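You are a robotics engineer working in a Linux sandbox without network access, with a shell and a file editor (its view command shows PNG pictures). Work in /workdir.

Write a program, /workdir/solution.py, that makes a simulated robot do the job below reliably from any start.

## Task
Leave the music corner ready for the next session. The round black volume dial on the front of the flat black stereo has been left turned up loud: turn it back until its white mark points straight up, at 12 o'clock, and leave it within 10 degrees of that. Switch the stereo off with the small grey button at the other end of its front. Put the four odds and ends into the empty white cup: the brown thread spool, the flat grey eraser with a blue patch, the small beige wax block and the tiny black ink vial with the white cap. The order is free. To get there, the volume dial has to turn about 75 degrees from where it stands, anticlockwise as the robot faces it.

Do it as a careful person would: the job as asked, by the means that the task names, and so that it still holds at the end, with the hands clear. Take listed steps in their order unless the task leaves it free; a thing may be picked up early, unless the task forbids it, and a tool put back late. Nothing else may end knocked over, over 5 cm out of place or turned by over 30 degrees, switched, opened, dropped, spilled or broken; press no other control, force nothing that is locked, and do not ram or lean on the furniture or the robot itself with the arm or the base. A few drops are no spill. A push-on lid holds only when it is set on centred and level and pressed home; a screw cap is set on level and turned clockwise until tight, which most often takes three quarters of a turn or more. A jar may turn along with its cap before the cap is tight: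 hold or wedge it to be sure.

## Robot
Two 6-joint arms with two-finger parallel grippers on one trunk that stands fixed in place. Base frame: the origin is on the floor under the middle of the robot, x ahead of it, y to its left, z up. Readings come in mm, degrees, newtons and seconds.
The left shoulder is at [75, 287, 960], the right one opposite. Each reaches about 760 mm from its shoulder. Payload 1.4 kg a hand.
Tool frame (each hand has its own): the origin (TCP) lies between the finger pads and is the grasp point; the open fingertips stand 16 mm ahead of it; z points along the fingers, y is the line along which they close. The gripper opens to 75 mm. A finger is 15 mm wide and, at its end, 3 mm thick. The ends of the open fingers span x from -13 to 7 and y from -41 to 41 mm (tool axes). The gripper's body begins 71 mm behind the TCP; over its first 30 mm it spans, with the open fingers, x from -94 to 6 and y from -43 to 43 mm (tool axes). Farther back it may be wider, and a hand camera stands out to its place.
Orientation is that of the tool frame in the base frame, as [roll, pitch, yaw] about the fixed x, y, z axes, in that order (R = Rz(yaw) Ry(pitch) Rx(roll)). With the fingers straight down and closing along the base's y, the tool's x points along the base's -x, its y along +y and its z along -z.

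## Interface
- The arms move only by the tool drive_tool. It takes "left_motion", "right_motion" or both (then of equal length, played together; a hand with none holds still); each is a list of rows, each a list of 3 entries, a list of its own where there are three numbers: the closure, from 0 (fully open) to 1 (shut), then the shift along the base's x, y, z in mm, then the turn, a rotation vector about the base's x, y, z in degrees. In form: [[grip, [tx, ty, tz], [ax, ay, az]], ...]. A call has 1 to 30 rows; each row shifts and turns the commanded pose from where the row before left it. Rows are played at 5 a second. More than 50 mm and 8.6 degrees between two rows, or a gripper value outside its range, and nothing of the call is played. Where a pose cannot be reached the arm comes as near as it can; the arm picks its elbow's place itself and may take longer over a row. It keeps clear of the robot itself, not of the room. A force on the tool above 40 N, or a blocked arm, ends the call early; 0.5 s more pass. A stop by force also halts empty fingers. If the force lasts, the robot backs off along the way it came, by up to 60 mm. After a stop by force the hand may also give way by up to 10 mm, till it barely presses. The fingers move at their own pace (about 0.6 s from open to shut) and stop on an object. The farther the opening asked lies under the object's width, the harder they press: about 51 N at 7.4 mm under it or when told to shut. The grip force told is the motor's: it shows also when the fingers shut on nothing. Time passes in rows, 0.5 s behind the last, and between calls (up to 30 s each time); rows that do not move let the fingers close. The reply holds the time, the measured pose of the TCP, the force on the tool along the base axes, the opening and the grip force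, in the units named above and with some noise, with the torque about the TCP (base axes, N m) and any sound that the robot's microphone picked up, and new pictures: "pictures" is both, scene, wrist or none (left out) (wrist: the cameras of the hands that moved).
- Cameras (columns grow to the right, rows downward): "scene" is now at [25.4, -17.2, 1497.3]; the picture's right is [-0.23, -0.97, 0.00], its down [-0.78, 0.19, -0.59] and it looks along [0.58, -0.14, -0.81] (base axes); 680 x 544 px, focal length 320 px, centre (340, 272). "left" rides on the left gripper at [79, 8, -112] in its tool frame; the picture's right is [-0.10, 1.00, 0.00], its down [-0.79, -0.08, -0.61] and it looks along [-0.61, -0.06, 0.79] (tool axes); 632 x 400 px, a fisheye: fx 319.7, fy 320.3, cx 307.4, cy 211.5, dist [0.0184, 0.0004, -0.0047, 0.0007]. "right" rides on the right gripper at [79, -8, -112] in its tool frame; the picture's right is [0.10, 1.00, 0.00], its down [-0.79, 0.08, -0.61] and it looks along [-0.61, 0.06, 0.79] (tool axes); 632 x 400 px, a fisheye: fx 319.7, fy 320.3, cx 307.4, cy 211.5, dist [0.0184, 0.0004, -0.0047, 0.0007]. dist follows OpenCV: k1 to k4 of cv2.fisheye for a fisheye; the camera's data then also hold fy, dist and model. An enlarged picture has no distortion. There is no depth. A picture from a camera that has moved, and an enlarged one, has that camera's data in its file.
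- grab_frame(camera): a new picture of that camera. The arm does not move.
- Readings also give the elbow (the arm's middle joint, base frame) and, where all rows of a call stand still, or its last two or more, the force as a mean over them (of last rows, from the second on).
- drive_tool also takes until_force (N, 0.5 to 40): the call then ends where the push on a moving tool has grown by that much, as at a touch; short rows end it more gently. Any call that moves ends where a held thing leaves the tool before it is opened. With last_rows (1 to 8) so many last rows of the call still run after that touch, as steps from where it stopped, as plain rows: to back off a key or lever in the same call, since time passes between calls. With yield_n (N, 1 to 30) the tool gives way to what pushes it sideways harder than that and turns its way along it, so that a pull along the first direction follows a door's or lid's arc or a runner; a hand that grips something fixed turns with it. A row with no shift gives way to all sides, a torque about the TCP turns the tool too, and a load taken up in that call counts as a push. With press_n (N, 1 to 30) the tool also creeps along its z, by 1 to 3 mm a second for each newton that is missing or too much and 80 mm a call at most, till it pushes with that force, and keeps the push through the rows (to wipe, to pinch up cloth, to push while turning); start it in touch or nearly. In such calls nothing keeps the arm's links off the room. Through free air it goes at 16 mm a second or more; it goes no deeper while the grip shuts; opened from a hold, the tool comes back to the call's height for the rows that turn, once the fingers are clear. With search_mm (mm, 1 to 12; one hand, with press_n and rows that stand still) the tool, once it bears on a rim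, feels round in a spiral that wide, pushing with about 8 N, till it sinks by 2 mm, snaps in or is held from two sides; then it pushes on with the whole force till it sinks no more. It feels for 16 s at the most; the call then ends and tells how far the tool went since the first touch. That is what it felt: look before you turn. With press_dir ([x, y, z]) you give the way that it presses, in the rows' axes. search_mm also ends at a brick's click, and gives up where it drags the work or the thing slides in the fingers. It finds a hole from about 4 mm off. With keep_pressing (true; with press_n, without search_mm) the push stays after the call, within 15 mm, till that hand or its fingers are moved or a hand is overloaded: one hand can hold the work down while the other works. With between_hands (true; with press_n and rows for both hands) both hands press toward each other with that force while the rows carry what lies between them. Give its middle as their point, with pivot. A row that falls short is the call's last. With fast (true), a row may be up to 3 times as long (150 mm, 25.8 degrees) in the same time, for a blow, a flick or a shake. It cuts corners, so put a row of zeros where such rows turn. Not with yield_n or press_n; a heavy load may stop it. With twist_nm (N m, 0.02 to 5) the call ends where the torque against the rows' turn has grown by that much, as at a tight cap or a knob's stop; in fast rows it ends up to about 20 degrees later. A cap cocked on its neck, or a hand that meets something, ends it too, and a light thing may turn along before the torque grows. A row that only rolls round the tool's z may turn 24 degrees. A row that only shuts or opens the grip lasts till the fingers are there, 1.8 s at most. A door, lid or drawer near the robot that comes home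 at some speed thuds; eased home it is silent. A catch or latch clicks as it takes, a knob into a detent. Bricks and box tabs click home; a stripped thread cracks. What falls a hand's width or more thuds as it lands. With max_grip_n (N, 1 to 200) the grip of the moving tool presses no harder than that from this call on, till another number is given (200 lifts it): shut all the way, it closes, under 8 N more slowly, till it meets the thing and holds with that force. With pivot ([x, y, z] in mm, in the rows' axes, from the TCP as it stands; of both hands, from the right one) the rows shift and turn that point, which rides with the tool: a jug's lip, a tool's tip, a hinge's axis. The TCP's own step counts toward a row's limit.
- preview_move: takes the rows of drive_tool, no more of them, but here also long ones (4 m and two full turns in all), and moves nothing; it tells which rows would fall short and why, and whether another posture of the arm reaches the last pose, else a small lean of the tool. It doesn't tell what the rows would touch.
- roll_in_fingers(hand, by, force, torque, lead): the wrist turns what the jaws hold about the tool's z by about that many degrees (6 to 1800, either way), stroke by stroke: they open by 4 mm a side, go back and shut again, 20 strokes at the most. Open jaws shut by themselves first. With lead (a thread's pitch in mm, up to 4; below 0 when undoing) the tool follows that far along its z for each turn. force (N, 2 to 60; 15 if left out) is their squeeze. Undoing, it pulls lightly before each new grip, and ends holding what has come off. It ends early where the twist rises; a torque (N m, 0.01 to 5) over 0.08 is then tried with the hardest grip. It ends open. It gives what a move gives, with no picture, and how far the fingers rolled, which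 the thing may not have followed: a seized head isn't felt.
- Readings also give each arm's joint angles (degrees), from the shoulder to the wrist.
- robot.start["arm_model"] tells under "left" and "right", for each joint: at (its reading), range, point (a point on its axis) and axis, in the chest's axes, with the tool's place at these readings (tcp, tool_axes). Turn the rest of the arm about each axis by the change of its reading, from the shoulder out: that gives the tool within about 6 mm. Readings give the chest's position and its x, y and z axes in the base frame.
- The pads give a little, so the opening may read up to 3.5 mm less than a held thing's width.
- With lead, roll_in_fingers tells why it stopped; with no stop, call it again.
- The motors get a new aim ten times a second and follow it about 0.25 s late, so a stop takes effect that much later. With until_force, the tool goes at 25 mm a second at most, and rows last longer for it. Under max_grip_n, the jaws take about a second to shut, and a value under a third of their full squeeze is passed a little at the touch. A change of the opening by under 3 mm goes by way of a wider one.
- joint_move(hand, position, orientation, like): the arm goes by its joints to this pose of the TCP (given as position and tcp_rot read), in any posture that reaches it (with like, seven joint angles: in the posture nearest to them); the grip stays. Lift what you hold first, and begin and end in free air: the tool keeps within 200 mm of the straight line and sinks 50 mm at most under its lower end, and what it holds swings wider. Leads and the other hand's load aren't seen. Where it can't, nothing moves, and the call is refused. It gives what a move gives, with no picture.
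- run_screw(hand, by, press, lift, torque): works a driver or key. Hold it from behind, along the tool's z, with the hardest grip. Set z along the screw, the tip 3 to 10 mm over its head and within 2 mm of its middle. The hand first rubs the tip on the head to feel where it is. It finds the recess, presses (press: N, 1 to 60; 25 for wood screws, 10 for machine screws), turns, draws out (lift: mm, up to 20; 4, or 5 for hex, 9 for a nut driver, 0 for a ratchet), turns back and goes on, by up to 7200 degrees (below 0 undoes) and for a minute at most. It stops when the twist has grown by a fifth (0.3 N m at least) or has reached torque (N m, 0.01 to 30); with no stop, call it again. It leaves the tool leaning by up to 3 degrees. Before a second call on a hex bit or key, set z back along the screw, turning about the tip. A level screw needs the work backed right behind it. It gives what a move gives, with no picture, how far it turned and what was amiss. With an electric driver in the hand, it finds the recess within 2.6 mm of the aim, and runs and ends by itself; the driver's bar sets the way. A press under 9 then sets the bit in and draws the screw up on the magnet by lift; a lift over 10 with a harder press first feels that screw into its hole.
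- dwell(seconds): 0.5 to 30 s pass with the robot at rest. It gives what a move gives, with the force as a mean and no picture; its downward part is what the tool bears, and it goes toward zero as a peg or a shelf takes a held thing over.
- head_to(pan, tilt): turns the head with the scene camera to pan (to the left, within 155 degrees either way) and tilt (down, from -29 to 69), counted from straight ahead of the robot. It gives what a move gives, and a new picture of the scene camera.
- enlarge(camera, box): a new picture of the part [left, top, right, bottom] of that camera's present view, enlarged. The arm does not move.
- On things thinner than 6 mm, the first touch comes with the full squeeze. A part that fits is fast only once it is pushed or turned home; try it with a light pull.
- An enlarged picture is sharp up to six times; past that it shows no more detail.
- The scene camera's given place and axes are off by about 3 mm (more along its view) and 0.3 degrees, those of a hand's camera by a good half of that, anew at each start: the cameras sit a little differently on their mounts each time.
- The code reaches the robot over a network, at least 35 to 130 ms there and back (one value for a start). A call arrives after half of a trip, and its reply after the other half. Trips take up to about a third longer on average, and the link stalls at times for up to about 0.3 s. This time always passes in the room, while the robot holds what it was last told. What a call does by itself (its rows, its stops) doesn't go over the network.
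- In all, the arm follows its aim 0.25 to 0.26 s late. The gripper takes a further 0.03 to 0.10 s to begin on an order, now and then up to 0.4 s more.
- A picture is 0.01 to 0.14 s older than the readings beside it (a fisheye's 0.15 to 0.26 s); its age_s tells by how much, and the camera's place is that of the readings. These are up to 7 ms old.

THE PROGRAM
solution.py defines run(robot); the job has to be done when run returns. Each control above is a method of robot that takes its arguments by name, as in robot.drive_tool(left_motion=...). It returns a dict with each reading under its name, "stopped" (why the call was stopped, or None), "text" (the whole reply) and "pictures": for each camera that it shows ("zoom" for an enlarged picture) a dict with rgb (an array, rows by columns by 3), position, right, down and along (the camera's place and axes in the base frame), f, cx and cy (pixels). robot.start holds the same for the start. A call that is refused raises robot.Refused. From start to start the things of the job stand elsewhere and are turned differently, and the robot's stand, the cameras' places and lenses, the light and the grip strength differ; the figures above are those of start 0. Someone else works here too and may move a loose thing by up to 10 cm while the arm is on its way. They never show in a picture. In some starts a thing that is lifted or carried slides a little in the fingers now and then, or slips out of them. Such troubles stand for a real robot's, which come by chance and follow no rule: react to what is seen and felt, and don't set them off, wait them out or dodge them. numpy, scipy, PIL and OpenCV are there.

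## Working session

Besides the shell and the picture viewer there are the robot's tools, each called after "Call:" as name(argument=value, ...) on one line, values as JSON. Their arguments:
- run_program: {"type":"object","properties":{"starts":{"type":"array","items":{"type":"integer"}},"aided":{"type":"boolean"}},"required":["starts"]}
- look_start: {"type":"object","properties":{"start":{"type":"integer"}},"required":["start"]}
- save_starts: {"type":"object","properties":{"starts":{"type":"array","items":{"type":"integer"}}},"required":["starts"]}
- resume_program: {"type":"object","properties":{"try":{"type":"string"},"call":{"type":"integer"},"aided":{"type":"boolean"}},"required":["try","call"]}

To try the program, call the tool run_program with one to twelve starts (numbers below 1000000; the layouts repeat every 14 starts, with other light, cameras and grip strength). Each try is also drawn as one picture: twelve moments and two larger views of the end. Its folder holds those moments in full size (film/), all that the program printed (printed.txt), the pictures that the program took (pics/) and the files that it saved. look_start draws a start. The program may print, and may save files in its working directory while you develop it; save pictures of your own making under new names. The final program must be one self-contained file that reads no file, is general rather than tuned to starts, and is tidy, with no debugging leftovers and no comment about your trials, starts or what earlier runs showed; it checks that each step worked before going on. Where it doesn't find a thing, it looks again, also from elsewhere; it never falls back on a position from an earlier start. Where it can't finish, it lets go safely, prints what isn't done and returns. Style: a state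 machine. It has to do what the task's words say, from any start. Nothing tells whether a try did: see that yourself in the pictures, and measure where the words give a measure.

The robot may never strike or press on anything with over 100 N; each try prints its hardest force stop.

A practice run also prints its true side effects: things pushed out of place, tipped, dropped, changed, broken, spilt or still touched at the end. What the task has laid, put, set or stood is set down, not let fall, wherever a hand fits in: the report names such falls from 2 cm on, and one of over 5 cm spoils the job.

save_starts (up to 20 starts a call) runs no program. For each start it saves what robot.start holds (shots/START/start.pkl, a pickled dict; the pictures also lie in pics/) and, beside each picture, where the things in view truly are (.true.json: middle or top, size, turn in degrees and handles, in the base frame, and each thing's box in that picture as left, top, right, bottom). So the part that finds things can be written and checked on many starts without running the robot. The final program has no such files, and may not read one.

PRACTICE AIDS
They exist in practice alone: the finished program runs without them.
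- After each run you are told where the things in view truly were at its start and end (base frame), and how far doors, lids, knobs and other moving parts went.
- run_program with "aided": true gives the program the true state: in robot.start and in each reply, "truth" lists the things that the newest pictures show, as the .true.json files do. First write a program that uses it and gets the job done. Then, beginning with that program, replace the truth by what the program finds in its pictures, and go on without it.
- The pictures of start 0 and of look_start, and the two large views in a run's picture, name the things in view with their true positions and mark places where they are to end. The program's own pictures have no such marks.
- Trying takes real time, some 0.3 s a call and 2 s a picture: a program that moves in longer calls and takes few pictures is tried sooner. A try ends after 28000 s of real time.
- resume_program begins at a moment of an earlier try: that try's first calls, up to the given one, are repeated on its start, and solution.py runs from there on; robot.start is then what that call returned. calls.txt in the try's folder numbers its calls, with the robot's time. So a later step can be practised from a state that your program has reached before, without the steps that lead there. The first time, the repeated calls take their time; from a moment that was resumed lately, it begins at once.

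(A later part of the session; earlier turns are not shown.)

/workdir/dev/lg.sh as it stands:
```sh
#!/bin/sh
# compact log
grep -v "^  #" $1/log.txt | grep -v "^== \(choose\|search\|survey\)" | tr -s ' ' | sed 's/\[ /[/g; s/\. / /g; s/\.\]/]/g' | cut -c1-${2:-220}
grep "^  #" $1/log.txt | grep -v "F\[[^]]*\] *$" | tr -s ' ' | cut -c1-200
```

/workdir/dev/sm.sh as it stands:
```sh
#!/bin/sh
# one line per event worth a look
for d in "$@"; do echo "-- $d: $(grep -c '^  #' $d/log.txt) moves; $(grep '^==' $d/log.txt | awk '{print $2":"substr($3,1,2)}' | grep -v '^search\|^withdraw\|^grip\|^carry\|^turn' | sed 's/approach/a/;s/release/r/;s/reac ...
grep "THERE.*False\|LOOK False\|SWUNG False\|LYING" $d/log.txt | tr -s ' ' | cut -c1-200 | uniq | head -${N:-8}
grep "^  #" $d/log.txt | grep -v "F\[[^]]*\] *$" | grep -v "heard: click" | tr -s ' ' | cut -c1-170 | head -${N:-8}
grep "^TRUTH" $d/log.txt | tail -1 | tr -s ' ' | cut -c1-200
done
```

```bash
cd /workdir; sh dev/sm.sh runs/015_*
```

```text
-- runs/015_start101: 191 moves; a:vi r:vi a:sp a:sp refind_cup:sp refind_cup:sp r:sp a:wa r:wa a:er r:er refind_cup:er r:er refind_cup:er r:er refind_cup:er r:er refind_cup:er r:er d:di p:bu finish:bu 
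LOOK False [0. 0. 0.] [0. 0. 0.]
THERE spool False 0.82 [-19.5 17.2] (T[601 7 778])
LOOK False [0. 0. 0.] [0. 0. 0.]
LOOK False [-0.1 -1.8 4.2] [ 2.2 0.2 10.6]
THERE cup False 0.67 [ 7. -20.5] (T[534 -36 796])
LOOK False [ 2.5 -1.8 1. ] [ 1. -2. 3.2]
THERE cup False 0.37 [ -5.2 -62. ] (T[534 -36 796])
LOOK False [ 2.5 -1.8 1. ] [ 1. -2. 3.2]
TRUTH cup(T[540 -35 796]) wax(T[547 -26 777] t96) spool(T[519 -48 782]) vial(T[554 -54 775] t98) eraser(T[545 -19 794] t6) dial(T[ 741 -118 786] now 3.2)
-- runs/015_start102: 189 moves; a:vi r:vi a:sp r:sp a:wa r:wa a:er a:er r:er SH:di d:di d:di p:bu finish:bu 
LOOK False [ 0.9 -0.1 0.9] [1.6 4.3 0.3]
 #131 r n12 g1.00 d[ 2.2 -1.3 140.3] -> [ 605. -195.5 845.3] w0.1 G20.6 F[ 0.8 1.1 -0.7] stopped in row 9 (right hand): the held thing left the tool; the commanded pose i
TRUTH cup(T[ 535 -176 796]) wax(T[ 546 -177 804] t74) spool(T[ 510 -179 782] t1) vial(T[ 547 -160 782] t9) eraser(T[ 532 -161 811] t31) dial(T[ 670 -118 786] now 1.8)
-- runs/015_start103: 149 moves; a:vi r:vi a:sp r:sp a:wa r:wa a:er r:er d:di p:bu finish:bu 
LOOK False [3.1 3.6 1.9] [ 7.5 5.5 -4.9]
TRUTH cup(T[510 -92 796]) wax(T[510 -70 787]) spool(T[ 496 -105 782]) vial(T[529 -94 781]) eraser(T[513 -98 811] t27) dial(T[ 706 -153 786] now -0.6)
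-- runs/015_start104: 165 moves; a:vi r:vi a:sp refind_cup:sp r:sp a:wa r:wa a:er r:er refind_cup:er r:er d:di p:bu finish:bu 
THERE cup False 0.73 [ 10. -15.] (T[557 -63 796])
LOOK False [4.1 1. 5.6] [ 0.5 -4.3 -12. ]
TRUTH cup(T[557 -63 796]) wax(T[558 -74 778] t92) spool(T[548 -39 782]) vial(T[578 -57 781]) eraser(T[549 -71 794] t14) dial(T[ 741 -118 786] now 1.6)
-- runs/015_start106: 192 moves; a:vi r:vi refind_cup:vi r:vi refind_cup:vi r:vi a:sp a:sp r:sp a:wa r:wa refind_cup:wa r:wa a:er r:er SH:di d:di p:bu finish:bu 
THERE spool False 0.47 [-0.2 0.2] (T[566 42 778])
LOOK False [-0.9 -0.5 -1. ] [-5.5 7.1 6.9]
TRUTH cup(T[571 -57 796]) wax(T[575 -77 787]) spool(T[550 -70 782]) vial(T[583 -53 781]) eraser(T[562 -39 786] t90) dial(T[705 -83 786] now 1.3)
-- runs/015_start107: 190 moves; a:vi r:vi a:sp r:sp a:wa r:wa a:er a:er r:er SH:di d:di d:di p:bu finish:bu 
THERE eraser False 0.00 [0. 0.] (T[ 583 -343 766])
LOOK False [-1.2 -0.4 -3.9] [-2. -2.4 4.9]
TRUTH cup(T[ 511 -172 796]) wax(T[ 523 -179 809] t48) spool(T[ 487 -177 782] t1) vial(T[ 530 -164 781] t1) eraser(T[ 502 -150 775] t90) dial(T[ 670 -118 786] now 2.3)
-- runs/015_start108: 189 moves; a:vi r:vi a:sp r:sp a:wa r:wa a:er r:er refind_cup:er r:er refind_cup:er r:er refind_cup:er r:er SH:di d:di p:bu finish:bu 
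LOOK False [ 0.2 -0.1 -2.1] [1.3 1.6 4.9]
TRUTH cup(T[620 -67 796]) wax(T[632 -72 810] t54) spool(T[598 -79 782] t1) vial(T[636 -52 781]) eraser(T[603 -58 805] t16) dial(T[ 741 -118 786] now 4.8)
-- runs/015_start110: 183 moves; a:vi r:vi a:sp r:sp a:wa r:wa a:er r:er SH:di d:di d:di p:bu finish:bu 
LOOK False [ 1.4 0.2 -0.9] [1.6 0.9 2.1]
TRUTH cup(T[ 537 -209 796]) wax(T[ 549 -227 787]) spool(T[ 515 -218 782]) vial(T[ 550 -203 781]) eraser(T[ 529 -192 775] t90) dial(T[ 705 -153 786] now 1.7)
```

```bash
cd /workdir; f(){ sh dev/lg.sh runs/015_start$1 190 | grep -v "^== \(grip\|approach\|release\|search\)\|^SETTLED" | sed -n "$2"; }; echo 101; f 101 '/PLAN spool/,/PLAN wax/p' | grep -v "^TRUTH\|^SURVEY"; f 101 '/PLAN eraser/,/PLAN dial/p' | grep "^PLAN\|^ADV\|^TRUTH"; echo 106; f 106 '/PLAN vial/,/PLAN dial/p' | grep "^PLAN\|^ADV\|^TRUTH\|^==.*\(with\|refind\)" 
```

```text
101
PLAN spool approach left [606.7 10.2 789.1] [-58 53 -12] gap 14 open 42 
LOOK False [0 0 0] [0 0 0]
THERE spool False 0.82 [-19.5 17.2] (T[601 7 778])
== withdraw spool call 49
PLAN spool approach left [606.5 10.2 789.1] [-58 53 -12] gap 13 open 42 
LOOK False [0 0 0] [0 0 0]
THERE spool True 0.82 [0 0] (T[601 7 778])
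LOOK True [-0.1 -1.8 4.2] [2.2 0.2 10.6]
THERE spool True 0.88 [0.6 -3.9] (T[601 7 778])
ADVANCED miss [0.4 -0.6 0.4] lag [4.6 -0.3 10.8] 
== carry spool call 71
PLAN plan_place left [519.1 -25.1 836.9] [-35 54 0] gap 61 open 31 above 48
LOOK False [-0.1 -1.8 4.2] [2.2 0.2 10.6]
THERE cup True 0.67 [7 2] (T[534 -36 796])
LOOK True [2.5 -1.8 1 ] [1 -2 3.2]
THERE cup False 0.67 [7 -20.5] (T[534 -36 796])
== refind_cup spool call 78
== carry spool call 81
PLAN plan_place left [539.2 -54.2 832.5] [-95 54 0] gap 38 open 31 above 43
LOOK False [2.5 -1.8 1 ] [1 -2 3.2]
THERE cup False 0.37 [-5.2 -62 ] (T[534 -36 796])
== refind_cup spool call 84
== carry spool call 87
PLAN plan_place left [539.3 -54.4 832.5] [-95 54 0] gap 38 open 31 above 43
LOOK False [2.5 -1.8 1 ] [1 -2 3.2]
THERE cup True 0.42 [0 0] (T[534 -36 796])
LOOK False [2.5 -1.8 1 ] [1 -2 3.2]
THERE cup True 0.35 [0 0] (T[534 -36 796])
ADVANCED miss [1.1 -0.8 0.8] lag [2.7 -0.7 10.2] spool[540 -54 833] t11 [812.0, 853.0] cup[534 -37 796] t0 [760.0, 832.0] 
== withdraw spool call 102
PLAN wax approach right [523.7 -137.3 802.4] [50 28 0] gap 24 open 50 
PLAN eraser approach right [670.4 -175.4 777.7] [30 44 0] gap 28 open 50 
ADVANCED miss [0.2 0 -0 ] lag [2.9 0.7 9.7] 
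PLAN plan_place right [535.2 -45.6 827.5] [28 46 0] gap 45 open 28 above 47
ADVANCED miss [2.7 1.6 21.7] lag [4.2 3.1 10.6] eraser[536 -38 840] t3 [833.0, 848.0] cup[536 -39 796] t0 [760.0, 832.0] 
PLAN plan_place right [541.1 -51.6 828.1] [28 22 0] gap 61 open 28 above 39
ADVANCED miss [1.8 0.9 18.8] lag [2.5 -1 6.1] eraser[536 -49 836] t22 [822.0, 849.0] cup[537 -39 796] t0 [760.0, 832.0] 
PLAN plan_place right [528 -44.1 828 ] [16 46 0] gap 50 open 28 above 48
ADVANCED miss [5 2.3 9.9] lag [7.4 5.1 14.8] eraser[533 -38 829] t4 [821.0, 836.0] cup[540 -36 796] t0 [760.0, 832.0] 
PLAN plan_place right [555.2 -44.9 827.6] [76 28 -12] gap 51 open 28 above 38
ADVANCED miss [0.7 0.3 26.1] lag [3.2 -1 5.4] eraser[552 -42 841] t22 [826.0, 856.0] cup[540 -36 796] t0 [760.0, 832.0] 
PLAN plan_place right [543.2 -28.7 830.1] [-20 43 12] gap 46 open 28 above 47
ADVANCED miss [2.3 1 0.3] lag [6 4.7 11.9] eraser[546 -25 820] t13 [812.0, 829.0] cup[540 -35 796] t0 [760.0, 832.0] 
TRUTH cup(T[540 -35 796]) wax(T[547 -26 777] t96) spool(T[519 -48 782]) vial(T[554 -54 775] t98) eraser(T[545 -19 794] t6) dial(T[741 -118 786] now 75.0)
PLAN dial reach_dial right [738.9 -124.8 791.7] [-3 58 30] gap 12 open 45 
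106
PLAN vial approach right [504.8 -197.5 782.9] [-11 28 0] gap 16 open 50 
ADVANCED miss [0 -0.6 -0.1] lag [2.6 0.8 6.1] 
PLAN plan_place right [590.9 -72.5 804.7] [-0 30 0] gap 32 open 28 above 21
ADVANCED miss [2.2 0.8 56 ] lag [-0.4 2.4 2.3] vial[598 -72 858] t2 [840.0, 875.0] cup[580 -72 796] t0 [760.0, 832.0] 
== refind_cup vial call 31
PLAN plan_place right [585.9 -61.8 808.9] [60 34 0] gap 33 open 28 above 25
ADVANCED miss [2.1 0.3 46.6] lag [-0.5 -1.6 -3.9] vial[591 -56 853] t5 [834.0, 871.0] cup[580 -72 796] t0 [760.0, 832.0] 
== refind_cup vial call 44
PLAN plan_place right [583 -71 805.9] [24 26 0] gap 36 open 28 above 21
ADVANCED miss [3.6 1.5 5.7] lag [1.2 0.8 8.7] vial[591 -69 808] t1 [791.0, 825.0] cup[580 -72 796] t0 [760.0, 832.0] 
== withdraw vial call 66
TRUTH cup(T[580 -72 796]) wax(T[461 -157 783]) spool(T[566 42 778]) vial(T[592 -68 781]) eraser(T[713 -175 766]) dial(T[705 -83 786] now 75.0)
PLAN spool approach right [563.4 42.1 790.3] [28 40 0] gap 14 open 54 
== withdraw spool call 80
TRUTH cup(T[580 -72 796]) wax(T[461 -157 783]) spool(T[566 42 778]) vial(T[592 -68 781]) eraser(T[713 -175 766]) dial(T[705 -83 786] now 75.0)
PLAN spool approach right [563.4 42.6 790.3] [22 40 0] gap 19 open 54 
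ADVANCED miss [1.6 0.2 0.2] lag [2.8 2.9 10.4] 
PLAN plan_place right [560.9 -86.9 836 ] [36 42 0] gap 45 open 31 above 44
ADVANCED miss [-0.1 0.3 -0.9] lag [0.8 -0.5 6.8] spool[561 -85 825] t2 [806.0, 843.0] cup[580 -72 796] t0 [760.0, 832.0] 
== withdraw spool call 116
TRUTH cup(T[579 -72 796]) wax(T[461 -157 783]) spool(T[561 -86 782]) vial(T[591 -69 781]) eraser(T[713 -175 766]) dial(T[705 -83 786] now 75.0)
PLAN wax approach right [459 -161.6 802.4] [49 28 0] gap 58 open 50 
ADVANCED miss [-0.8 -0.1 -1.3] lag [1.5 -0.3 4.8] 
PLAN plan_place right [569.3 -61.7 841 ] [60 30 0] gap 68 open 28 above 37
ADVANCED miss [1.9 0.3 40.2] lag [-0.1 -2 6.3] wax[574 -57 865] t2 [841.0, 889.0] cup[579 -72 796] t0 [760.0, 832.0] 
== refind_cup wax call 146
PLAN plan_place right [582.6 -87.2 840.6] [-12 30 0] gap 68 open 28 above 37
ADVANCED miss [-0.5 -0.9 -0.1] lag [-0.8 -0.3 0.3] wax[587 -90 822] t3 [798.0, 846.0] cup[579 -72 796] t0 [760.0, 832.0] 
== withdraw wax call 165
TRUTH cup(T[579 -72 796]) wax(T[585 -94 787]) spool(T[559 -85 782]) vial(T[591 -68 781]) eraser(T[713 -175 766]) dial(T[705 -83 786] now 75.0)
PLAN eraser approach right [708.6 -175.8 777.2] [5 48 0] gap 16 open 73 
ADVANCED miss [-0.8 -0.2 -1.8] lag [1.6 -2.7 11.3] 
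PLAN plan_place right [579.6 -73.2 831.1] [24 26 0] gap 61 open 52 above 47
ADVANCED miss [0.7 0.4 0.1] lag [0.2 -1.9 3.1] eraser[579 -73 821] t23 [810.0, 831.0] cup[579 -72 796] t0 [760.0, 832.0] 
== withdraw eraser call 201
TRUTH cup(T[579 -72 796]) wax(T[585 -94 787]) spool(T[559 -86 782]) vial(T[591 -68 781]) eraser(T[569 -55 786] t90) dial(T[705 -83 786] now 75.0)
PLAN eraser survey None 
TRUTH cup(T[579 -72 796]) wax(T[585 -94 787]) spool(T[559 -86 782]) vial(T[591 -68 781]) eraser(T[569 -55 786] t90) dial(T[705 -83 786] now 75.0)
PLAN eraser survey None 
TRUTH cup(T[579 -72 796]) wax(T[585 -94 787]) spool(T[559 -86 782]) vial(T[591 -68 781]) eraser(T[569 -55 786] t90) dial(T[705 -83 786] now 75.0)
PLAN dial shift_cup right [696.5 -88.6 791.2] [12 61 41] gap 3 open 45 [-12 20.8 0 ]
```

```bash
cd /workdir; sed -n '/== carry vial call/,/== refind_cup vial call 44/p' runs/015_start106/log.txt | grep "^  #\|SETT\|==" | tr -s ' ' | cut -c1-150; sed -n '/== release wax/,/== refind_cup wax/p' runs/015_start106/log.txt | head -5| tr -s ' ' | cut -c1-150;  grep "^SURVEY" runs/015_start106/log.txt | tail -6 | tr -s ' '| cut -c1-200; ls runs/015_start101/pics | grep left.png | tr '\n' ' '; ls runs/015_start106/pics | grep zoom.png | tr '\n' ' '
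```

```text
== carry vial call 21
 #22 r n5 g1.00 d[ 44.7 126. -15. ] -> [549.4 -68.9 911.2] w21.3 G16.7 F[ 0.2 -0.2 0. ] 
 #25 r n2 g1.00 d[41.1 3.4 1.6] -> [590.3 -63.2 913.1] w21.3 G17.3 F[-13.9 -6.5 -3.2] 
 #26 r n2 g1.00 d[ 0. 0. -37.9] -> [589.3 -63.3 864.5] w21.3 G16.6 F[6.7 3.4 1. ] 
 #29 r n1 g1.00 d[ 3.2 -3.5 3.9] -> [592.6 -67.5 870.3] w21.3 G16.5 F[ 2.8 2.8 -0.2] 
SETTLED [-1.2 0.6 0.8]
== release vial call 29
 #30 r n1 g1.00 d[ 0.9 -0.4 -8. ] -> [596. -67.3 869.2] w21.3 G16.8 F[2.6 1.6 1.7] 
== refind_cup vial call 31
 #32 r n6 g1.00 d[-0.4 2.4 58.6] -> [594.5 -67.7 925. ] w21.3 G16.2 F[-11.3 -5.7 -3.7] 
 #33 r n16 g1.00 d[-352. -278.6 53. ] -> [ 245.8 -345.8 977.9] w21.3 G16.6 F[0.5 1.8 0.3] 
== carry vial call 34
 #35 r n22 g1.00 d[324.7 252.1 -68. ] -> [566.8 -98.2 911.2] w21.1 G16.0 F[-13.3 -4. -3.1] 
 #38 r n2 g1.00 d[18.9 40.4 -2.2] -> [588.3 -54.6 905. ] w21.1 G16.4 F[12.6 3.5 2.2] 
 #39 r n2 g1.00 d[ 0. 0. -37.7] -> [584.2 -55.2 856.4] w21.1 G16.7 F[-0.1 -0.8 -1.5] 
 #42 r n1 g1.00 d[1.8 2. 6. ] -> [586.9 -53.6 866. ] w21.1 G16.5 F[-9.6 -3.7 -2.6] 
SETTLED [ 0.2 -0.9 -4.4]
== release vial call 42
 #43 r n1 g1.00 d[-0.1 0.7 -8. ] -> [588.8 -52.4 864.6] w21.1 G16.6 F[-2.3 -0.9 -0.8] 
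== refind_cup vial call 44
== carry vial call 47
 #48 r n16 g1.00 d[303.4 261.7 -68. ] -> [544.1 -82.3 913.5] w21.2 G17.3 F[-10.5 -5.9 -2.7] 
 #51 r n2 g1.00 d[39.3 16. -2.8] -> [587.3 -61.8 914.7] w21.2 G17.2 F[-12. -5.1 -3.3] 
 #52 r n2 g1.00 d[ 0. 0. -37.4] -> [584.4 -63.5 862.5] w21.2 G16.4 F[14.2 6. 0.1] 
 #55 r n1 g1.00 d[ 2.7 -0.9 6. ] -> [586.2 -64.2 875.1] w21.2 G17.4 F[-5.3 -2. -1.8] 
SETTLED [0.6 1.2 5.7]
== release vial call 55
 #56 r n1 g1.00 d[-0.4 -0.9 -8. ] -> [584.8 -65.3 864.8] w21.2 G17.2 F[5.5 3.5 0.3] 
 #57 r n1 g1.00 d[ 0.6 -0.1 -8. ] -> [585.6 -65.2 856.7] w21.2 G17.1 F[12.4 6.6 0.7] 
 #58 r n1 g1.00 d[ 0. -0.2 -8. ] -> [585.3 -65.9 848.4] w21.2 G17.1 F[12.2 5.7 0. ] 
 #59 r n1 g1.00 d[ 0.2 0.4 -8. ] -> [585.7 -65.6 841. ] w21.2 G17.9 F[ 8.7 3.9 -0.4] 
 #60 r n1 g1.00 d[-0.1 0.1 -8. ] -> [584.3 -65.9 830.7] w21.2 G17.4 F[-0.3 0.2 -0.2] 
 #61 r n1 g1.00 d[ 1. 0.4 -8. ] -> [587.1 -64.8 828.7] w21.2 G17.6 F[6.5 3.2 0.3] 
 #62 r n1 g1.00 d[-1.1 -0.5 -8. ] -> [584.7 -66.2 818.9] w21.2 G17.5 F[2.9 1.9 0.3] 
 #63 r n1 g1.00 d[ 0.7 0.6 -5.2] -> [585.9 -65.6 818.7] w21.2 G17.5 F[-5. -1.9 0.2] 
 #64 r n1 g1.00 d[-0.2 0.1 -5. ] -> [589.2 -63.9 819.4] w21.2 G17.5 F[1.4 1. 1.3] 
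 #66 r n2 g0.62 d[0. 0. 0.] -> [588.5 -64.4 815.8] w28.3 G0.1 F[2.7 0. 0.3] 
== withdraw vial call 66
 #67 r n8 g0.62 d[ 0.5 0.3 85.1] -> [589.7 -64.7 900.8] w28.3 G0.0 F[-13.6 -5.3 -3. ] 
 #68 r n15 g0.62 d[-344.3 -280. 82. ] -> [ 246.2 -343.8 977.8] w28.3 G0.0 F[ 2.5 -0.5 0.9] 
== search spool call 72
== approach spool call 72
 #73 r n2 g0.28 d[0. 0. 0.] -> [ 245.7 -342.9 977.3] w54.2 G0.0 F[ 1.7 -1. 0.5] 
 #74 r n20 g0.28 d[290.6 374.6 -97. ] -> [532.1 27.2 884.2] w54.2 G0.1 F[-6.6 -4.8 -0.6] 
 #77 r n2 g0.28 d[29.2 22. 3.6] -> [565.9 51.1 889.9] w54.2 G0.2 F[-11.4 -8.5 -1. ] 
 #78 r n3 g0.28 d[ 0. 0. -51.] -> [566.4 52. 843.1] w54.2 G0.0 F[-1.5 -1. 2.4] 
== withdraw spool call 80
 #81 r n7 g0.28 d[ 2.3 -0.3 67. ] -> [564.4 49.2 887.5] w54.2 G0.1 F[ 1. 0.2 -1.4] 
 #82 r n24 g0.28 d[-326.5 -392.9 82. ] -> [ 241.7 -341.7 983.6] w54.2 G0.1 F[2.6 0.8 2.9] 
== search spool call 86
== approach spool call 86
 #87 r n2 g0.28 d[0. 0. 0.] -> [ 241.6 -341.7 983.4] w54.2 G0.1 F[1.8 0.6 1.3] 
 #88 r n22 g0.28 d[289. 378.6 -97. ] -> [526.6 35.1 887.1] w54.2 G0.0 F[-6.8 -5.1 -0.7] 
 #91 r n2 g0.28 d[34.9 14.5 -1. ] -> [560.9 53.3 890.1] w54.2 G0.0 F[-13.5 -8.1 -0.9] 
 #92 r n3 g0.28 d[ 0. 0. -51.] -> [562.7 55.4 843.2] w54.2 G0.2 F[4.2 3.4 1.7] 
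 #95 r n1 g0.28 d[ 1.3 -3.5 -6. ] -> [565.5 51.9 836.8] w54.2 G0.0 F[ 4.6 4.6 -0.3] 
SETTLED [1.1 1.5 5.5]
== grip spool call 95
 #96 r n2 g0.28 d[ -0.8 -1.1 -12. ] -> [564.5 50.3 825.8] w54.2 G0.0 F[-0.4 1.3 1.2] 
 #97 r n2 g0.28 d[ -0.1 0.1 -12. ] -> [565.5 50. 813.6] w54.2 G0.0 F[2.8 2. 2.8] 
 #98 r n2 g0.28 d[ -0.8 0.3 -11. ] -> [566. 50.6 802.8] w54.2 G0.1 F[-0.6 0. 2.5] 
 #99 r n2 g1.00 d[0. 0. 0.] -> [565.6 50. 800.6] w24.4 G16.9 F[-0.8 0.5 0.8] 
 #100 r n12 g1.00 d[ 2.4 2.3 136.9] -> [565. 48.5 923.1] w24.4 G16.8 F[-4. -2.4 -2. ] 
== carry spool call 100
 #101 r n8 g1.00 d[ -27.8 -147.1 -15. ] -> [537.7 -96.5 909.5] w24.4 G16.7 F[ 6. 3.2 -0.4] 
 #104 r n2 g1.00 d[25.4 14.5 -2. ] -> [562.3 -87. 915.7] w24.4 G16.9 F[-8.1 -3.3 -1. ] 
 #105 r n2 g1.00 d[ 0. 0. -29.5] -> [565.2 -83.6 891.4] w24.4 G16.8 F[-1. -0.6 1.6] 
 #108 r n1 g1.00 d[-3.1 3.1 -6. ] -> [562.1 -81.2 884.8] w24.4 G16.4 F[4.3 0.1 1.3] 
 #109 r n1 g1.00 d[-0.9 1.3 -4. ] -> [561.6 -80.1 880.1] w24.4 G17.5 F[-3.9 -1.9 1.3] 
SETTLED [ 0.7 -0.7 0.6]
== release spool call 109
 #110 r n1 g1.00 d[-0.5 0.5 -8. ] -> [560.8 -78.8 871.7] w24.4 G16.4 F[ 0.6 -0.9 1.7] 
 #111 r n1 g1.00 d[ 0.1 -0.5 -8. ] -> [560.2 -79.2 864. ] w24.4 G16.7 F[ 0.2 -0.7 2.3] 
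 #112 r n1 g1.00 d[ 0.5 -0.2 -8. ] -> [560.4 -79. 856.4] w24.4 G16.6 F[ 0.2 -0.7 1.3] 
 #113 r n1 g1.00 d[ 0.4 -0.3 -8. ] -> [560.5 -79.5 848.4] w24.4 G16.2 F[ 0.5 -0.3 1.2] 
 #114 r n1 g1.00 d[ 0.3 0.1 -2.5] -> [560.8 -79.1 845.1] w24.4 G16.8 F[ 0.4 -0.4 1.8] 
 #116 r n2 g0.58 d[0. 0. 0.] -> [561.1 -79.1 845.2] w31.1 G0.0 F[1. 0.4 0.9] 
== withdraw spool call 116
 #117 r n6 g0.58 d[ 1.1 -0.5 59.6] -> [559.1 -81.3 886.7] w31.1 G0.0 F[-0.4 0.2 -2.8] 
 #118 r n20 g0.58 d[-319.8 -263.2 82. ] -> [ 242.6 -341.6 980.5] w31.1 G0.0 F[ 2.9 -0.2 2.3] 
== search wax call 122
== approach wax call 122
 #123 r n2 g0.33 d[0. 0. 0.] -> [ 241.8 -341.8 981. ] w50.1 G0.0 F[ 1.4 -0.1 0.3] 
 #124 r n16 g0.33 d[198.3 164.3 -97. ] -> [ 436.6 -181.7 883.2] w50.1 G0.1 F[-4.3 -1.2 0.7] 
 #127 r n2 g0.33 d[21.9 24.9 -5.8] -> [ 459.6 -156. 879. ] w50.1 G0.0 F[-7.5 -2.5 -0.1] 
 #128 r n2 g0.33 d[ 0. 0. -40.] -> [ 463.4 -154.2 843. ] w50.1 G0.1 F[ 0.7 -0.6 1.5] 
 #131 r n1 g0.33 d[-2.2 1.7 -5.8] -> [ 462.2 -151.7 837.2] w50.1 G0.1 F[ 1. -1. 2.3] 
SETTLED [1.8 0.1 2. ]
== grip wax call 131
 #132 r n2 g0.33 d[ -1.4 -0.1 -12. ] -> [ 460.5 -152. 825. ] w50.1 G0.0 F[ 0.4 -0.5 2.3] 
 #133 r n2 g0.33 d[ -0.1 0.1 -12. ] -> [ 459.9 -151.5 813.5] w50.1 G0.0 F[ 0.2 -0.9 1.3] 
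 #134 r n1 g0.33 d[ 0.3 -0.2 -5.9] -> [ 459.6 -151.9 806.3] w50.1 G0.1 F[-1.9 -1.3 0.7] 
 #135 r n2 g1.00 d[0. 0. 0.] -> [ 459.4 -151.8 804.7] w21.5 G16.5 F[-2. -0.3 0.7] 
 #136 r n11 g1.00 d[ 1.3 -0.2 120.7] -> [ 455.7 -153.7 914.1] w21.5 G17.2 F[ 0.4 -0.9 -3. ] 
== carry wax call 136
 #137 r n8 g1.00 d[ 99.2 74.3 -15. ] -> [558.8 -81.6 910.3] w21.5 G16.6 F[-11.7 -3.6 -2.3] 
 #140 r n2 g1.00 d[11.9 24.2 1.1] -> [570.1 -55. 911.7] w21.5 G16.8 F[-14.2 -6.7 -2.1] 
 #141 r n1 g1.00 d[ 0. 0. -18.4] -> [570. -55.5 889.4] w21.5 G16.6 F[11.9 4.1 0.5] 
 #144 r n1 g1.00 d[0.6 1.3 0.5] -> [568.8 -54.6 888.5] w21.5 G17.3 F[-3.9 -1.3 -1.2] 
SETTLED [-1.3 -1.5 0.3]
== release wax call 144
 #145 r n1 g1.00 d[ 1. 1.1 -8. ] -> [572. -52.8 888.8] w21.5 G17.2 F[-4.3 -1.6 -0.1] 
== refind_cup wax call 146
 #147 r n4 g1.00 d[-0.1 -2. 42.2] -> [571.3 -54.1 927.1] w21.5 G17.3 F[-11.4 -5.4 -3.5] 
 #148 r n14 g1.00 d[-330. -288.6 53. ] -> [ 244.1 -340.3 978. ] w21.5 G17.2 F[ 3.6 -1. 3. ] 
== carry wax call 149
 #150 r n16 g1.00 d[315.6 268.8 -68. ] -> [557.3 -72.9 911.9] w21.6 G16.9 F[-10.3 -6.9 -3.6] 
 #153 r n2 g1.00 d[26.6 -8.7 -1.2] -> [583.7 -80.3 912.5] w21.6 G17.1 F[-13.3 -6.4 -2.9] 
 #154 r n1 g1.00 d[ 0. 0. -18.4] -> [583.3 -80.4 891. ] w21.6 G16.6 F[9.4 5.3 1.9] 
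 #157 r n1 g1.00 d[ 1.6 -2.1 -1.4] -> [584.3 -81.7 889.3] w21.6 G16.4 F[0.6 1. 0.1] 
 #158 r n1 g1.00 d[ 0.6 -1.2 -0.9] -> [585.4 -82.7 888.8] w21.6 G16.7 F[-0.2 1. 0.9] 
SETTLED [0.3 0.6 0.7]
== release wax call 158
 #159 r n1 g1.00 d[-0.2 -0.5 -8. ] -> [583.5 -84.2 875.9] w21.6 G16.3 F[5.4 3.8 0.4] 
 #160 r n1 g1.00 d[ 1.2 0.6 -8. ] -> [586.7 -83.7 872.3] w21.6 G16.5 F[-1.5 -0.8 0.1] 
 #161 r n1 g1.00 d[-1.2 0.3 -8. ] -> [583.9 -84.6 859.6] w21.6 G16.4 F[6.7 4.3 1.3] 
 #162 r n1 g1.00 d[ 0.9 0.9 -8. ] -> [587.3 -82.6 859. ] w21.6 G17.0 F[-0.8 -0.4 1.3] 
 #163 r n1 g1.00 d[-1.6 -0.6 -8. ] -> [584.6 -84.2 848. ] w21.6 G16.6 F[3.2 2.2 1.1] 
 #165 r n2 g0.62 d[0. 0. 0.] -> [584.9 -83.4 847.3] w28.1 G0.2 F[3.4 2.4 1.2] 
== withdraw wax call 165
 #166 r n5 g0.62 d[-0.5 0.5 47.8] -> [583. -84.7 886.5] w28.1 G0.1 F[-1.1 0. -2.6] 
 #167 r n18 g0.62 d[-341.4 -263.2 82. ] -> [ 245.3 -346.6 979.3] w28.1 G0.0 F[3.9 0.8 2. ] 
== search eraser call 171
== approach eraser call 171
 #172 r n2 g0.03 d[0. 0. 0.] -> [ 244.3 -346.7 978.5] w73.5 G0.0 F[2.5 0.7 1.2] 
 #173 r n22 g0.03 d[425.6 170.6 -97. ] -> [ 665.4 -180.5 882.4] w73.5 G0.0 F[-8.2 -1.7 0.7] 
 #176 r n2 g0.03 d[41.4 4.4 2.8] -> [ 709.7 -173.7 885.9] w73.5 G0.0 F[-15.8 -4.2 -0.8] 
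 #177 r n4 g0.03 d[ 0. 0. -75.] -> [ 712.5 -172.8 819.1] w73.5 G0.1 F[-0.1 -0.2 2.8] 
 #180 r n1 g0.03 d[-1.4 1.1 -6. ] -> [ 710.9 -172.6 812.1] w73.5 G0.0 F[0.4 0.3 1.7] 
SETTLED [ 0.4 -1.4 5.4]
== grip eraser call 180
 #181 r n2 g0.03 d[ -0.3 1. -12. ] -> [ 711.2 -171.9 801.4] w73.5 G0.1 F[-1. -0.5 2.3] 
 #182 r n2 g0.03 d[ -0.5 0.5 -12. ] -> [ 710.7 -171.5 790.7] w73.5 G0.0 F[ 1. -0.8 1.7] 
 #183 r n1 g0.03 d[-0.2 0.2 -2.5] -> [ 709.7 -171.4 787.1] w73.5 G0.0 F[-4.6 -1.5 3.4] 
 #184 r n2 g1.00 d[0. 0. 0.] -> [ 711.1 -170.6 787.1] w45.4 G16.2 F[-3.4 0.1 1. ] 
 #185 r n14 g1.00 d[ 3. -1.9 152.9] -> [ 710.1 -172.6 935.2] w45.4 G16.2 F[-4.1 -0.3 -1.4] 
== carry eraser call 185
 #186 r n5 g1.00 d[-159.2 88.9 -15. ] -> [552.7 -82.4 908.8] w45.0 G16.6 F[10.6 5.2 1.7] 
 #189 r n2 g1.00 d[29.3 14.9 -4.5] -> [579.4 -69.2 908.3] w45.0 G16.3 F[-14.1 -6.5 -5.3] 
 #190 r n2 g1.00 d[ 0. 0. -37.9] -> [577.7 -69.9 860. ] w45.0 G16.5 F[14.7 6. 0. ] 
 #193 r n1 g1.00 d[1.9 2.4 5.5] -> [582.4 -66.6 876.7] w45.0 G16.2 F[-8.6 -3.9 -2.2] 
 #194 r n1 g1.00 d[-1.5 0.9 -5.9] -> [581.6 -66.7 870.7] w45.0 G16.7 F[4.6 0.9 0.9] 
SETTLED [ 1.2 -1.3 1.8]
== release eraser call 194
 #195 r n1 g1.00 d[-0.9 0.9 -8. ] -> [579.9 -66.2 860.8] w45.0 G16.7 F[5.2 1.3 0.9] 
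 #196 r n1 g1.00 d[ 0.4 0.6 -8. ] -> [581.3 -64.6 856.3] w45.0 G16.2 F[3.7 1.3 1.1] 
 #197 r n1 g1.00 d[-0.6 -0.6 -8. ] -> [579.1 -65.4 845.1] w45.0 G16.2 F[1.3 0. 0.1] 
 #198 r n1 g1.00 d[ 1. -0. -6.2] -> [581.2 -64.8 843.6] w45.0 G16.0 F[-1.5 -0.4 0.6] 
 #199 r n1 g1.00 d[-0.6 -0.5 -4.7] -> [581.1 -65. 839. ] w45.0 G16.4 F[2.3 0.9 1.7] 
 #201 r n2 g0.30 d[0. 0. 0.] -> [582. -64.4 837.1] w52.4 G0.1 F[6.1 3. 1.4] 
== withdraw eraser call 201
 #202 r n6 g0.30 d[ 1.1 -1.3 59.9] -> [581.9 -65.5 897.1] w52.4 G0.0 F[-4.5 -2.2 -1.4] 
 #203 r n14 g0.30 d[-339.1 -277.8 82. ] -> [ 243.6 -342.5 978.3] w52.4 G0.0 F[-0.2 0.8 0.8] 
== search eraser call 207
== search eraser call 211
== search dial call 215
== shift_cup dial call 215
 #216 r n2 g0.68 d[0. 0. 0.] -> [ 242.2 -342.1 977.2] w25.5 G0.1 F[ 1.3 -0.4 1. ] 
 #217 r n13 g0.68 d[328.4 233. -97. ] -> [ 572.1 -110.4 884.1] w25.5 G0.0 F[7.6 2.8 1.3] 
 #220 r n1 g0.68 d[14.7 2.4 -2.3] -> [ 585.3 -106.6 882.6] w23.7 G0.2 F[-13. -4.4 -1.5] 
 #221 r n1 g0.68 d[ 0. 0. -15.] -> [ 585.2 -105.9 869.5] w23.7 G0.0 F[-12.8 -5.5 -0.3] 
 #224 r n1 g0.68 d[ 1.4 -1. -6. ] -> [ 587.5 -106.6 865. ] w23.7 G0.1 F[-1.2 -1.2 1.5] 
SETTLED [0.3 1.3 3.9]
 #225 r n2 g0.68 d[ -0.2 -1. -12. ] -> [ 586.5 -107.5 850. ] w23.7 G0.1 F[-2.7 -0.4 1.1] 
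 #226 r n2 g0.68 d[ 0.5 -0.3 -11.2] -> [ 588.1 -107.2 842.9] w23.7 G0.1 F[3.8 1.8 2.4] 
 #227 r n1 g0.68 d[-0.7 -0.5 -4.1] -> [ 586.9 -107.5 837.9] w23.7 G0.0 F[2.4 0.6 1.7] 
 #228 r n2 g1.00 d[0. 0. 0.] -> [ 587.3 -108.2 835.9] w4.1 G19.4 F[-2.5 -0.1 1.2] 
 #229 r n2 g1.00 d[ 0. 0. 14.] -> [ 582.2 -111.1 841.3] w4.1 G19.1 F[-14.9 -3.7 -3.5] 
 #230 r n3 g1.00 d[-12. 20.8 0. ] -> [576.6 -93.9 838.1] w4.1 G18.9 F[14.5 4.6 0.3] 
 #231 r n1 g1.00 d[-1. 4.9 -5. ] -> [576.7 -88.2 836.5] w4.1 G18.8 F[7.1 2.5 2. ] 
 #232 r n1 g1.00 d[-1.1 0.6 -3.6] -> [576.7 -87.7 836.4] w4.1 G19.0 F[9.4 2. 2. ] 
 #233 r n1 g1.00 d[-1.1 0.2 -3.5] -> [576.5 -87.7 836.2] w4.1 G19.1 F[9.3 2.2 3. ] 
 #234 r n1 g1.00 d[-0.9 0.2 -3.3] -> [576.4 -87.7 836. ] w4.1 G19.0 F[8.1 1.3 2.9] 
 #235 r n1 g1.00 d[-0.8 0.2 -3.1] -> [576.3 -87.6 836.1] w4.1 G18.9 F[7.1 1.5 3.5] 
 #236 r n2 g0.68 d[0. 0. 0.] -> [576.1 -87.1 835.4] w24.3 G0.0 F[4.1 1.6 3.9] 
== withdraw dial call 236
 #237 r n7 g0.68 d[ 5.9 -4.3 68.4] -> [576.2 -89.3 901.4] w24.3 G0.1 F[-7.7 -2.7 -2.6] 
 #238 r n13 g0.68 d[-332.6 -258.3 82. ] -> [ 245. -345.3 978.7] w24.3 G0.1 F[ 4.7 -0.7 2.8] 
== search dial call 242
== reach_dial dial call 242
 #243 r n2 g0.40 d[0. 0. 0.] -> [ 244.1 -345.8 978. ] w45.3 G0.0 F[1.9 0.7 0.8] 
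 #244 r n22 g0.40 d[447.3 242.6 -97. ] -> [ 691.3 -105.3 883.6] w45.3 G0.1 F[-3.5 -0.2 1.1] 
 #247 r n2 g0.40 d[ -3.9 -1.2 -41.7] -> [ 689.2 -103.3 847.2] w45.3 G0.1 F[-0.7 -0.4 1.7] 
 #250 r n1 g0.40 d[ 0.5 -1.5 -15.2] -> [ 688.8 -103.7 831.1] w45.3 G0.0 F[-5.6 -0.1 3.5] 
 #251 r n1 g0.40 d[-1.2 -1.3 -6. ] -> [ 687.3 -105.6 824.8] w45.3 G0.1 F[-4.3 0.6 1.8] 
SETTLED [ 0.1 -0.1 2.6]
== turn_dial dial call 251
 #252 r n1 g0.40 d[ 1.8 3.9 -5.7] -> [ 686.2 -103.7 812.3] w45.3 G0.0 F[-9.3 -1.6 1. ] 
 #253 r n1 g0.40 d[ 4.9 7.2 -0.8] -> [693.5 -99.2 816.3] w45.3 G0.1 F[-9.8 -1.4 2.1] 
 #254 r n1 g0.40 d[ 0.1 5.2 -5.2] -> [692.4 -92.9 809.5] w45.3 G0.1 F[-7.5 -2.6 2.1] 
 #255 r n1 g0.40 d[ 3. 4.7 -4.3] -> [694.5 -88.7 806.1] w45.3 G0.0 F[-15.4 -2.9 3.5] 
 #256 r n1 g0.40 d[ 1.8 2.2 -2.4] -> [695.1 -86.6 801.4] w45.3 G0.0 F[-10.1 -1. 2.2] 
 #257 r n2 g1.00 d[0. 0. 0.] -> [696.3 -84. 802.7] w31.1 G17.1 F[-5.4 -0.7 2.1] 
 #258 r n4 g1.00 d[0. 1.4 0.8] -> [698. -81.8 802.9] w31.1 G17.1 F[-14.2 -3.1 0.9] 
 #260 r n2 g0.40 d[0. 0. 0.] -> [697.4 -80.1 803.6] w45.2 G0.0 F[-2. -0.3 0.4] 
 #261 r n4 g0.40 d[-0. -1.5 -0.1] -> [696.2 -78. 801.8] w45.2 G0.0 F[ 6. 1. -0.4] 
 #263 r n1 g0.40 d[ 0.2 -4.4 1.5] -> [696.2 -80.5 801.9] w45.2 G0.0 F[ 8. 2.1 -0.3] 
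 #264 r n1 g0.40 d[ 0.2 -2.5 1.4] -> [696.3 -82.6 802.1] w45.2 G0.0 F[ 4.5 2.4 -0.8] 
SETTLED [-0.1 3.9 -1.7]
 #265 r n2 g1.00 d[0. 0. 0.] -> [695.4 -84.3 800.4] w31.1 G17.5 F[3.2 0.5 1. ] 
 #266 r n4 g1.00 d[0. 0.8 1. ] -> [697. -83.4 800.7] w31.1 G16.6 F[ 0.8 1.5 -0.2] 
 #268 r n2 g0.40 d[0. 0. 0.] -> [694.6 -86.7 798.8] w45.1 G0.2 F[-4.7 -0.6 -0.8] 
 #269 r n4 g0.40 d[ 0. 0. -1.7] -> [696.3 -87.5 802.4] w45.1 G0.1 F[ 7.9 1.5 -0.8] 
SETTLED [-0.1 -1. -1.4]
 #271 r n2 g1.00 d[0. 0. 0.] -> [695.9 -86. 802.6] w31.1 G18.2 F[5.1 1.7 0.7] 
 #272 r n4 g1.00 d[0. 1.4 1.3] -> [697.5 -84.1 803.2] w31.1 G17.7 F[ 8.6 2.7 -0.3] 
 #274 r n2 g0.40 d[0. 0. 0.] -> [696.9 -84.7 802.3] w44.9 G0.1 F[-2.1 -0.1 0.1] 
 #275 r n4 g0.40 d[-0. -1. -1.3] -> [696.4 -87.2 801.9] w44.9 G0.0 F[5.8 0.8 0.3] 
SETTLED [-0. -0.7 -1.9]
 #277 r n2 g1.00 d[0. 0. 0.] -> [696.2 -85.2 801.4] w31.0 G17.1 F[ 2.6 0.6 -1.2] 
 #278 r n4 g1.00 d[0. 1.1 1.2] -> [697.9 -83.7 801.9] w30.8 G17.0 F[ 0.6 1. -1.2] 
 #280 r n2 g0.40 d[0. 0. 0.] -> [695.6 -84.3 799.8] w44.9 G0.1 F[-4.5 -1.2 -0.5] 
 #281 r n4 g0.40 d[-0. -0.3 -1.1] -> [696.1 -84.8 802. ] w44.8 G0.1 F[ 8.4 2.3 -0.6] 
SETTLED [-0.3 1.7 -1.8]
 #283 r n2 g1.00 d[0. 0. 0.] -> [696.2 -85. 801.3] w31.1 G17.8 F[ 0.2 1.2 -0.5] 
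 #284 r n4 g1.00 d[0. 1. 1.1] -> [697.8 -83.5 801.7] w31.0 G17.8 F[-11. -1.2 -1.2] 
 #286 r n2 g0.40 d[0. 0. 0.] -> [697.4 -83.4 801.6] w45.1 G0.1 F[-3. -0.5 -0.1] 
 #287 r n4 g0.40 d[ -9.3 -13.6 30.6] -> [ 687.5 -100.3 824.7] w45.1 G0.2 F[ 8. 1.9 -2.8] 
== withdraw dial call 287
 #288 r n7 g0.40 d[-1.1 0.8 67.7] -> [ 684.8 -101.2 885.5] w45.1 G0.1 F[ 2.1 1. -1.8] 
 #289 r n25 g0.40 d[-447.5 -247.7 82. ] -> [ 243.1 -348.6 982.2] w45.1 G0.2 F[3.1 0.3 2.3] 
== search button call 294
== press button call 294
 #295 l n2 g1.00 d[0. 0. 0.] -> [240.7 349.9 970.6] w0.1 G0.1 F[ 0.2 0.1 -1.2] 
 #296 l n20 g1.00 d[437.1 -85.4 -97. ] -> [675.4 266.9 873. ] w0.1 G0.1 F[-6.7 1.3 1.7] 
 #299 l n3 g1.00 d[ 5.5 -7.1 -72.6] -> [682.8 258.4 802.8] w0.1 G0.0 F[-7.4 1.7 5. ] 
 #302 l n1 g1.00 d[ 0. 0. -15.] -> [682.7 259.2 787.7] w0.1 G0.3 F[-4.9 0.7 3. ] 
SETTLED [0.1 1.6 2.3]
 #303 l n1 g1.00 d[ 3. -1.2 -1.7] -> [686.1 257.9 788.1] w0.1 G0.0 F[-4.1 1.3 3. ] 
 #304 l n1 g1.00 d[ 3. -0.3 -2. ] -> [689. 257.4 786. ] w0.1 G0.1 F[-3.4 1.9 1.8] 
 #305 l n1 g1.00 d[ 3. 0.1 -0.5] -> [692.8 256.6 788.5] w0.1 G0.2 F[-3.6 0.9 2.5] 
 #306 l n1 g1.00 d[ 3. 0.7 -2.3] -> [695.5 257.1 786. ] w0.1 G0.0 F[-3.8 0.6 2.8] 
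 #307 l n1 g1.00 d[ 3. 0.3 -0.5] -> [698.4 257. 785.6] w0.1 G0.0 F[-5.1 1.8 2.4] 
 #308 l n1 g1.00 d[ 3. 0.4 -0.2] -> [700.9 257.2 785.3] w0.1 G0.1 F[-5.8 0.7 2.8] 
 #309 l n1 g1.00 d[3. 0.2 0.1] -> [702.9 257.8 785.5] w0.1 G0.1 F[-8.7 1. 2.9] heard: click
 #310 l n4 g1.00 d[-25. 0.1 20. ] -> [677.5 259.9 789.8] w0.1 G0.1 F[ 5.6 -0.4 -3.5] 
== withdraw button call 310
 #311 l n8 g1.00 d[-1.1 2. 83. ] -> [677.8 260.4 874.3] w0.1 G0.0 F[ 7.3 -1.4 -5. ] 
 #312 l n26 g1.00 d[-432. 83. 82.] -> [248.1 343.3 964. ] w0.1 G0.1 F[3.1 1.2 1.9] 
== finish button call 316
== release wax call 144
 #145 r n1 g1.00 d[ 1. 1.1 -8. ] -> [572. -52.8 888.8] w21.5 G17.2 F[-4.3 -1.6 -0.1] 
ADVANCED miss [ 1.9 0.3 40.2] lag [-0.1 -2. 6.3] wax[574. -57. 865.] t2 [841.0, 889.0] cup[579. -72. 796.] t0 [760.0, 832.0] 
== refind_cup wax call 146
== release wax call 158
SURVEY stereo[718. 90.]0.68 dial[706. -82.]0.49 cup[581. -73.]0.83 eraser[ 403. -451.]0.80 angle 74.6 ['spool', 'vial', 'wax']
SURVEY stereo[718. 91.]0.68 dial[706. -82.]0.49 cup[580. -73.]0.83 eraser[ 405. -453.]0.80 angle 74.8 ['spool', 'vial', 'wax']
SURVEY stereo[718. 92.]0.68 dial[707. -82.]0.52 cup[581. -73.]0.84 eraser[ 405. -453.]0.79 angle 76.5 ['spool', 'vial', 'wax']
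SURVEY stereo[718. 91.]0.68 dial[707. -82.]0.49 cup[572. -57.]0.83 eraser[ 405. -453.]0.83 angle 75.1 ['spool', 'vial', 'wax']
SURVEY stereo[718. 88.]0.68 dial[706. -82.]0.51 cup[572. -57.]0.83 eraser[ 405. -453.]0.82 angle 0.7 ['dial', 'spool', 'vial', 'wax']
SURVEY stereo[721. 91.]0.78 dial[706. -82.]0.49 cup[572. -57.]0.82 eraser[ 405. -453.]0.82 angle 0.0 ['button', 'dial', 'spool', 'vial', 'wax']
000_left.png 058_left.png 070_left.png 075_left.png 088_left.png 093_left.png 101_left.png 109_left.png 113_left.png 121_left.png 327_left.png 330_left.png 004_zoom.png 005_zoom.png 006_zoom.png 041_zoom.png 057_zoom.png 085_zoom.png 086_zoom.png 087_zoom.png 102_zoom.png 103_zoom.png 104_zoom.png 143_zoom.png 144_zoom.png 145_zoom.png 175_zoom.png 197_zoom.png 198_zoom.png 199_zoom.png 236_zoom.png 237_zoom.png 238_zoom.png 240_zoom.png 241_zoom.png 242_zoom.png 244_zoom.png 245_zoom.png 246_zoom.png 273_zoom.png 274_zoom.png 275_zoom.png 326_zoom.png 327_zoom.png 328_zoom.png 329_zoom.png 350_zoom.png 351_zoom.png 352_zoom.png 
```

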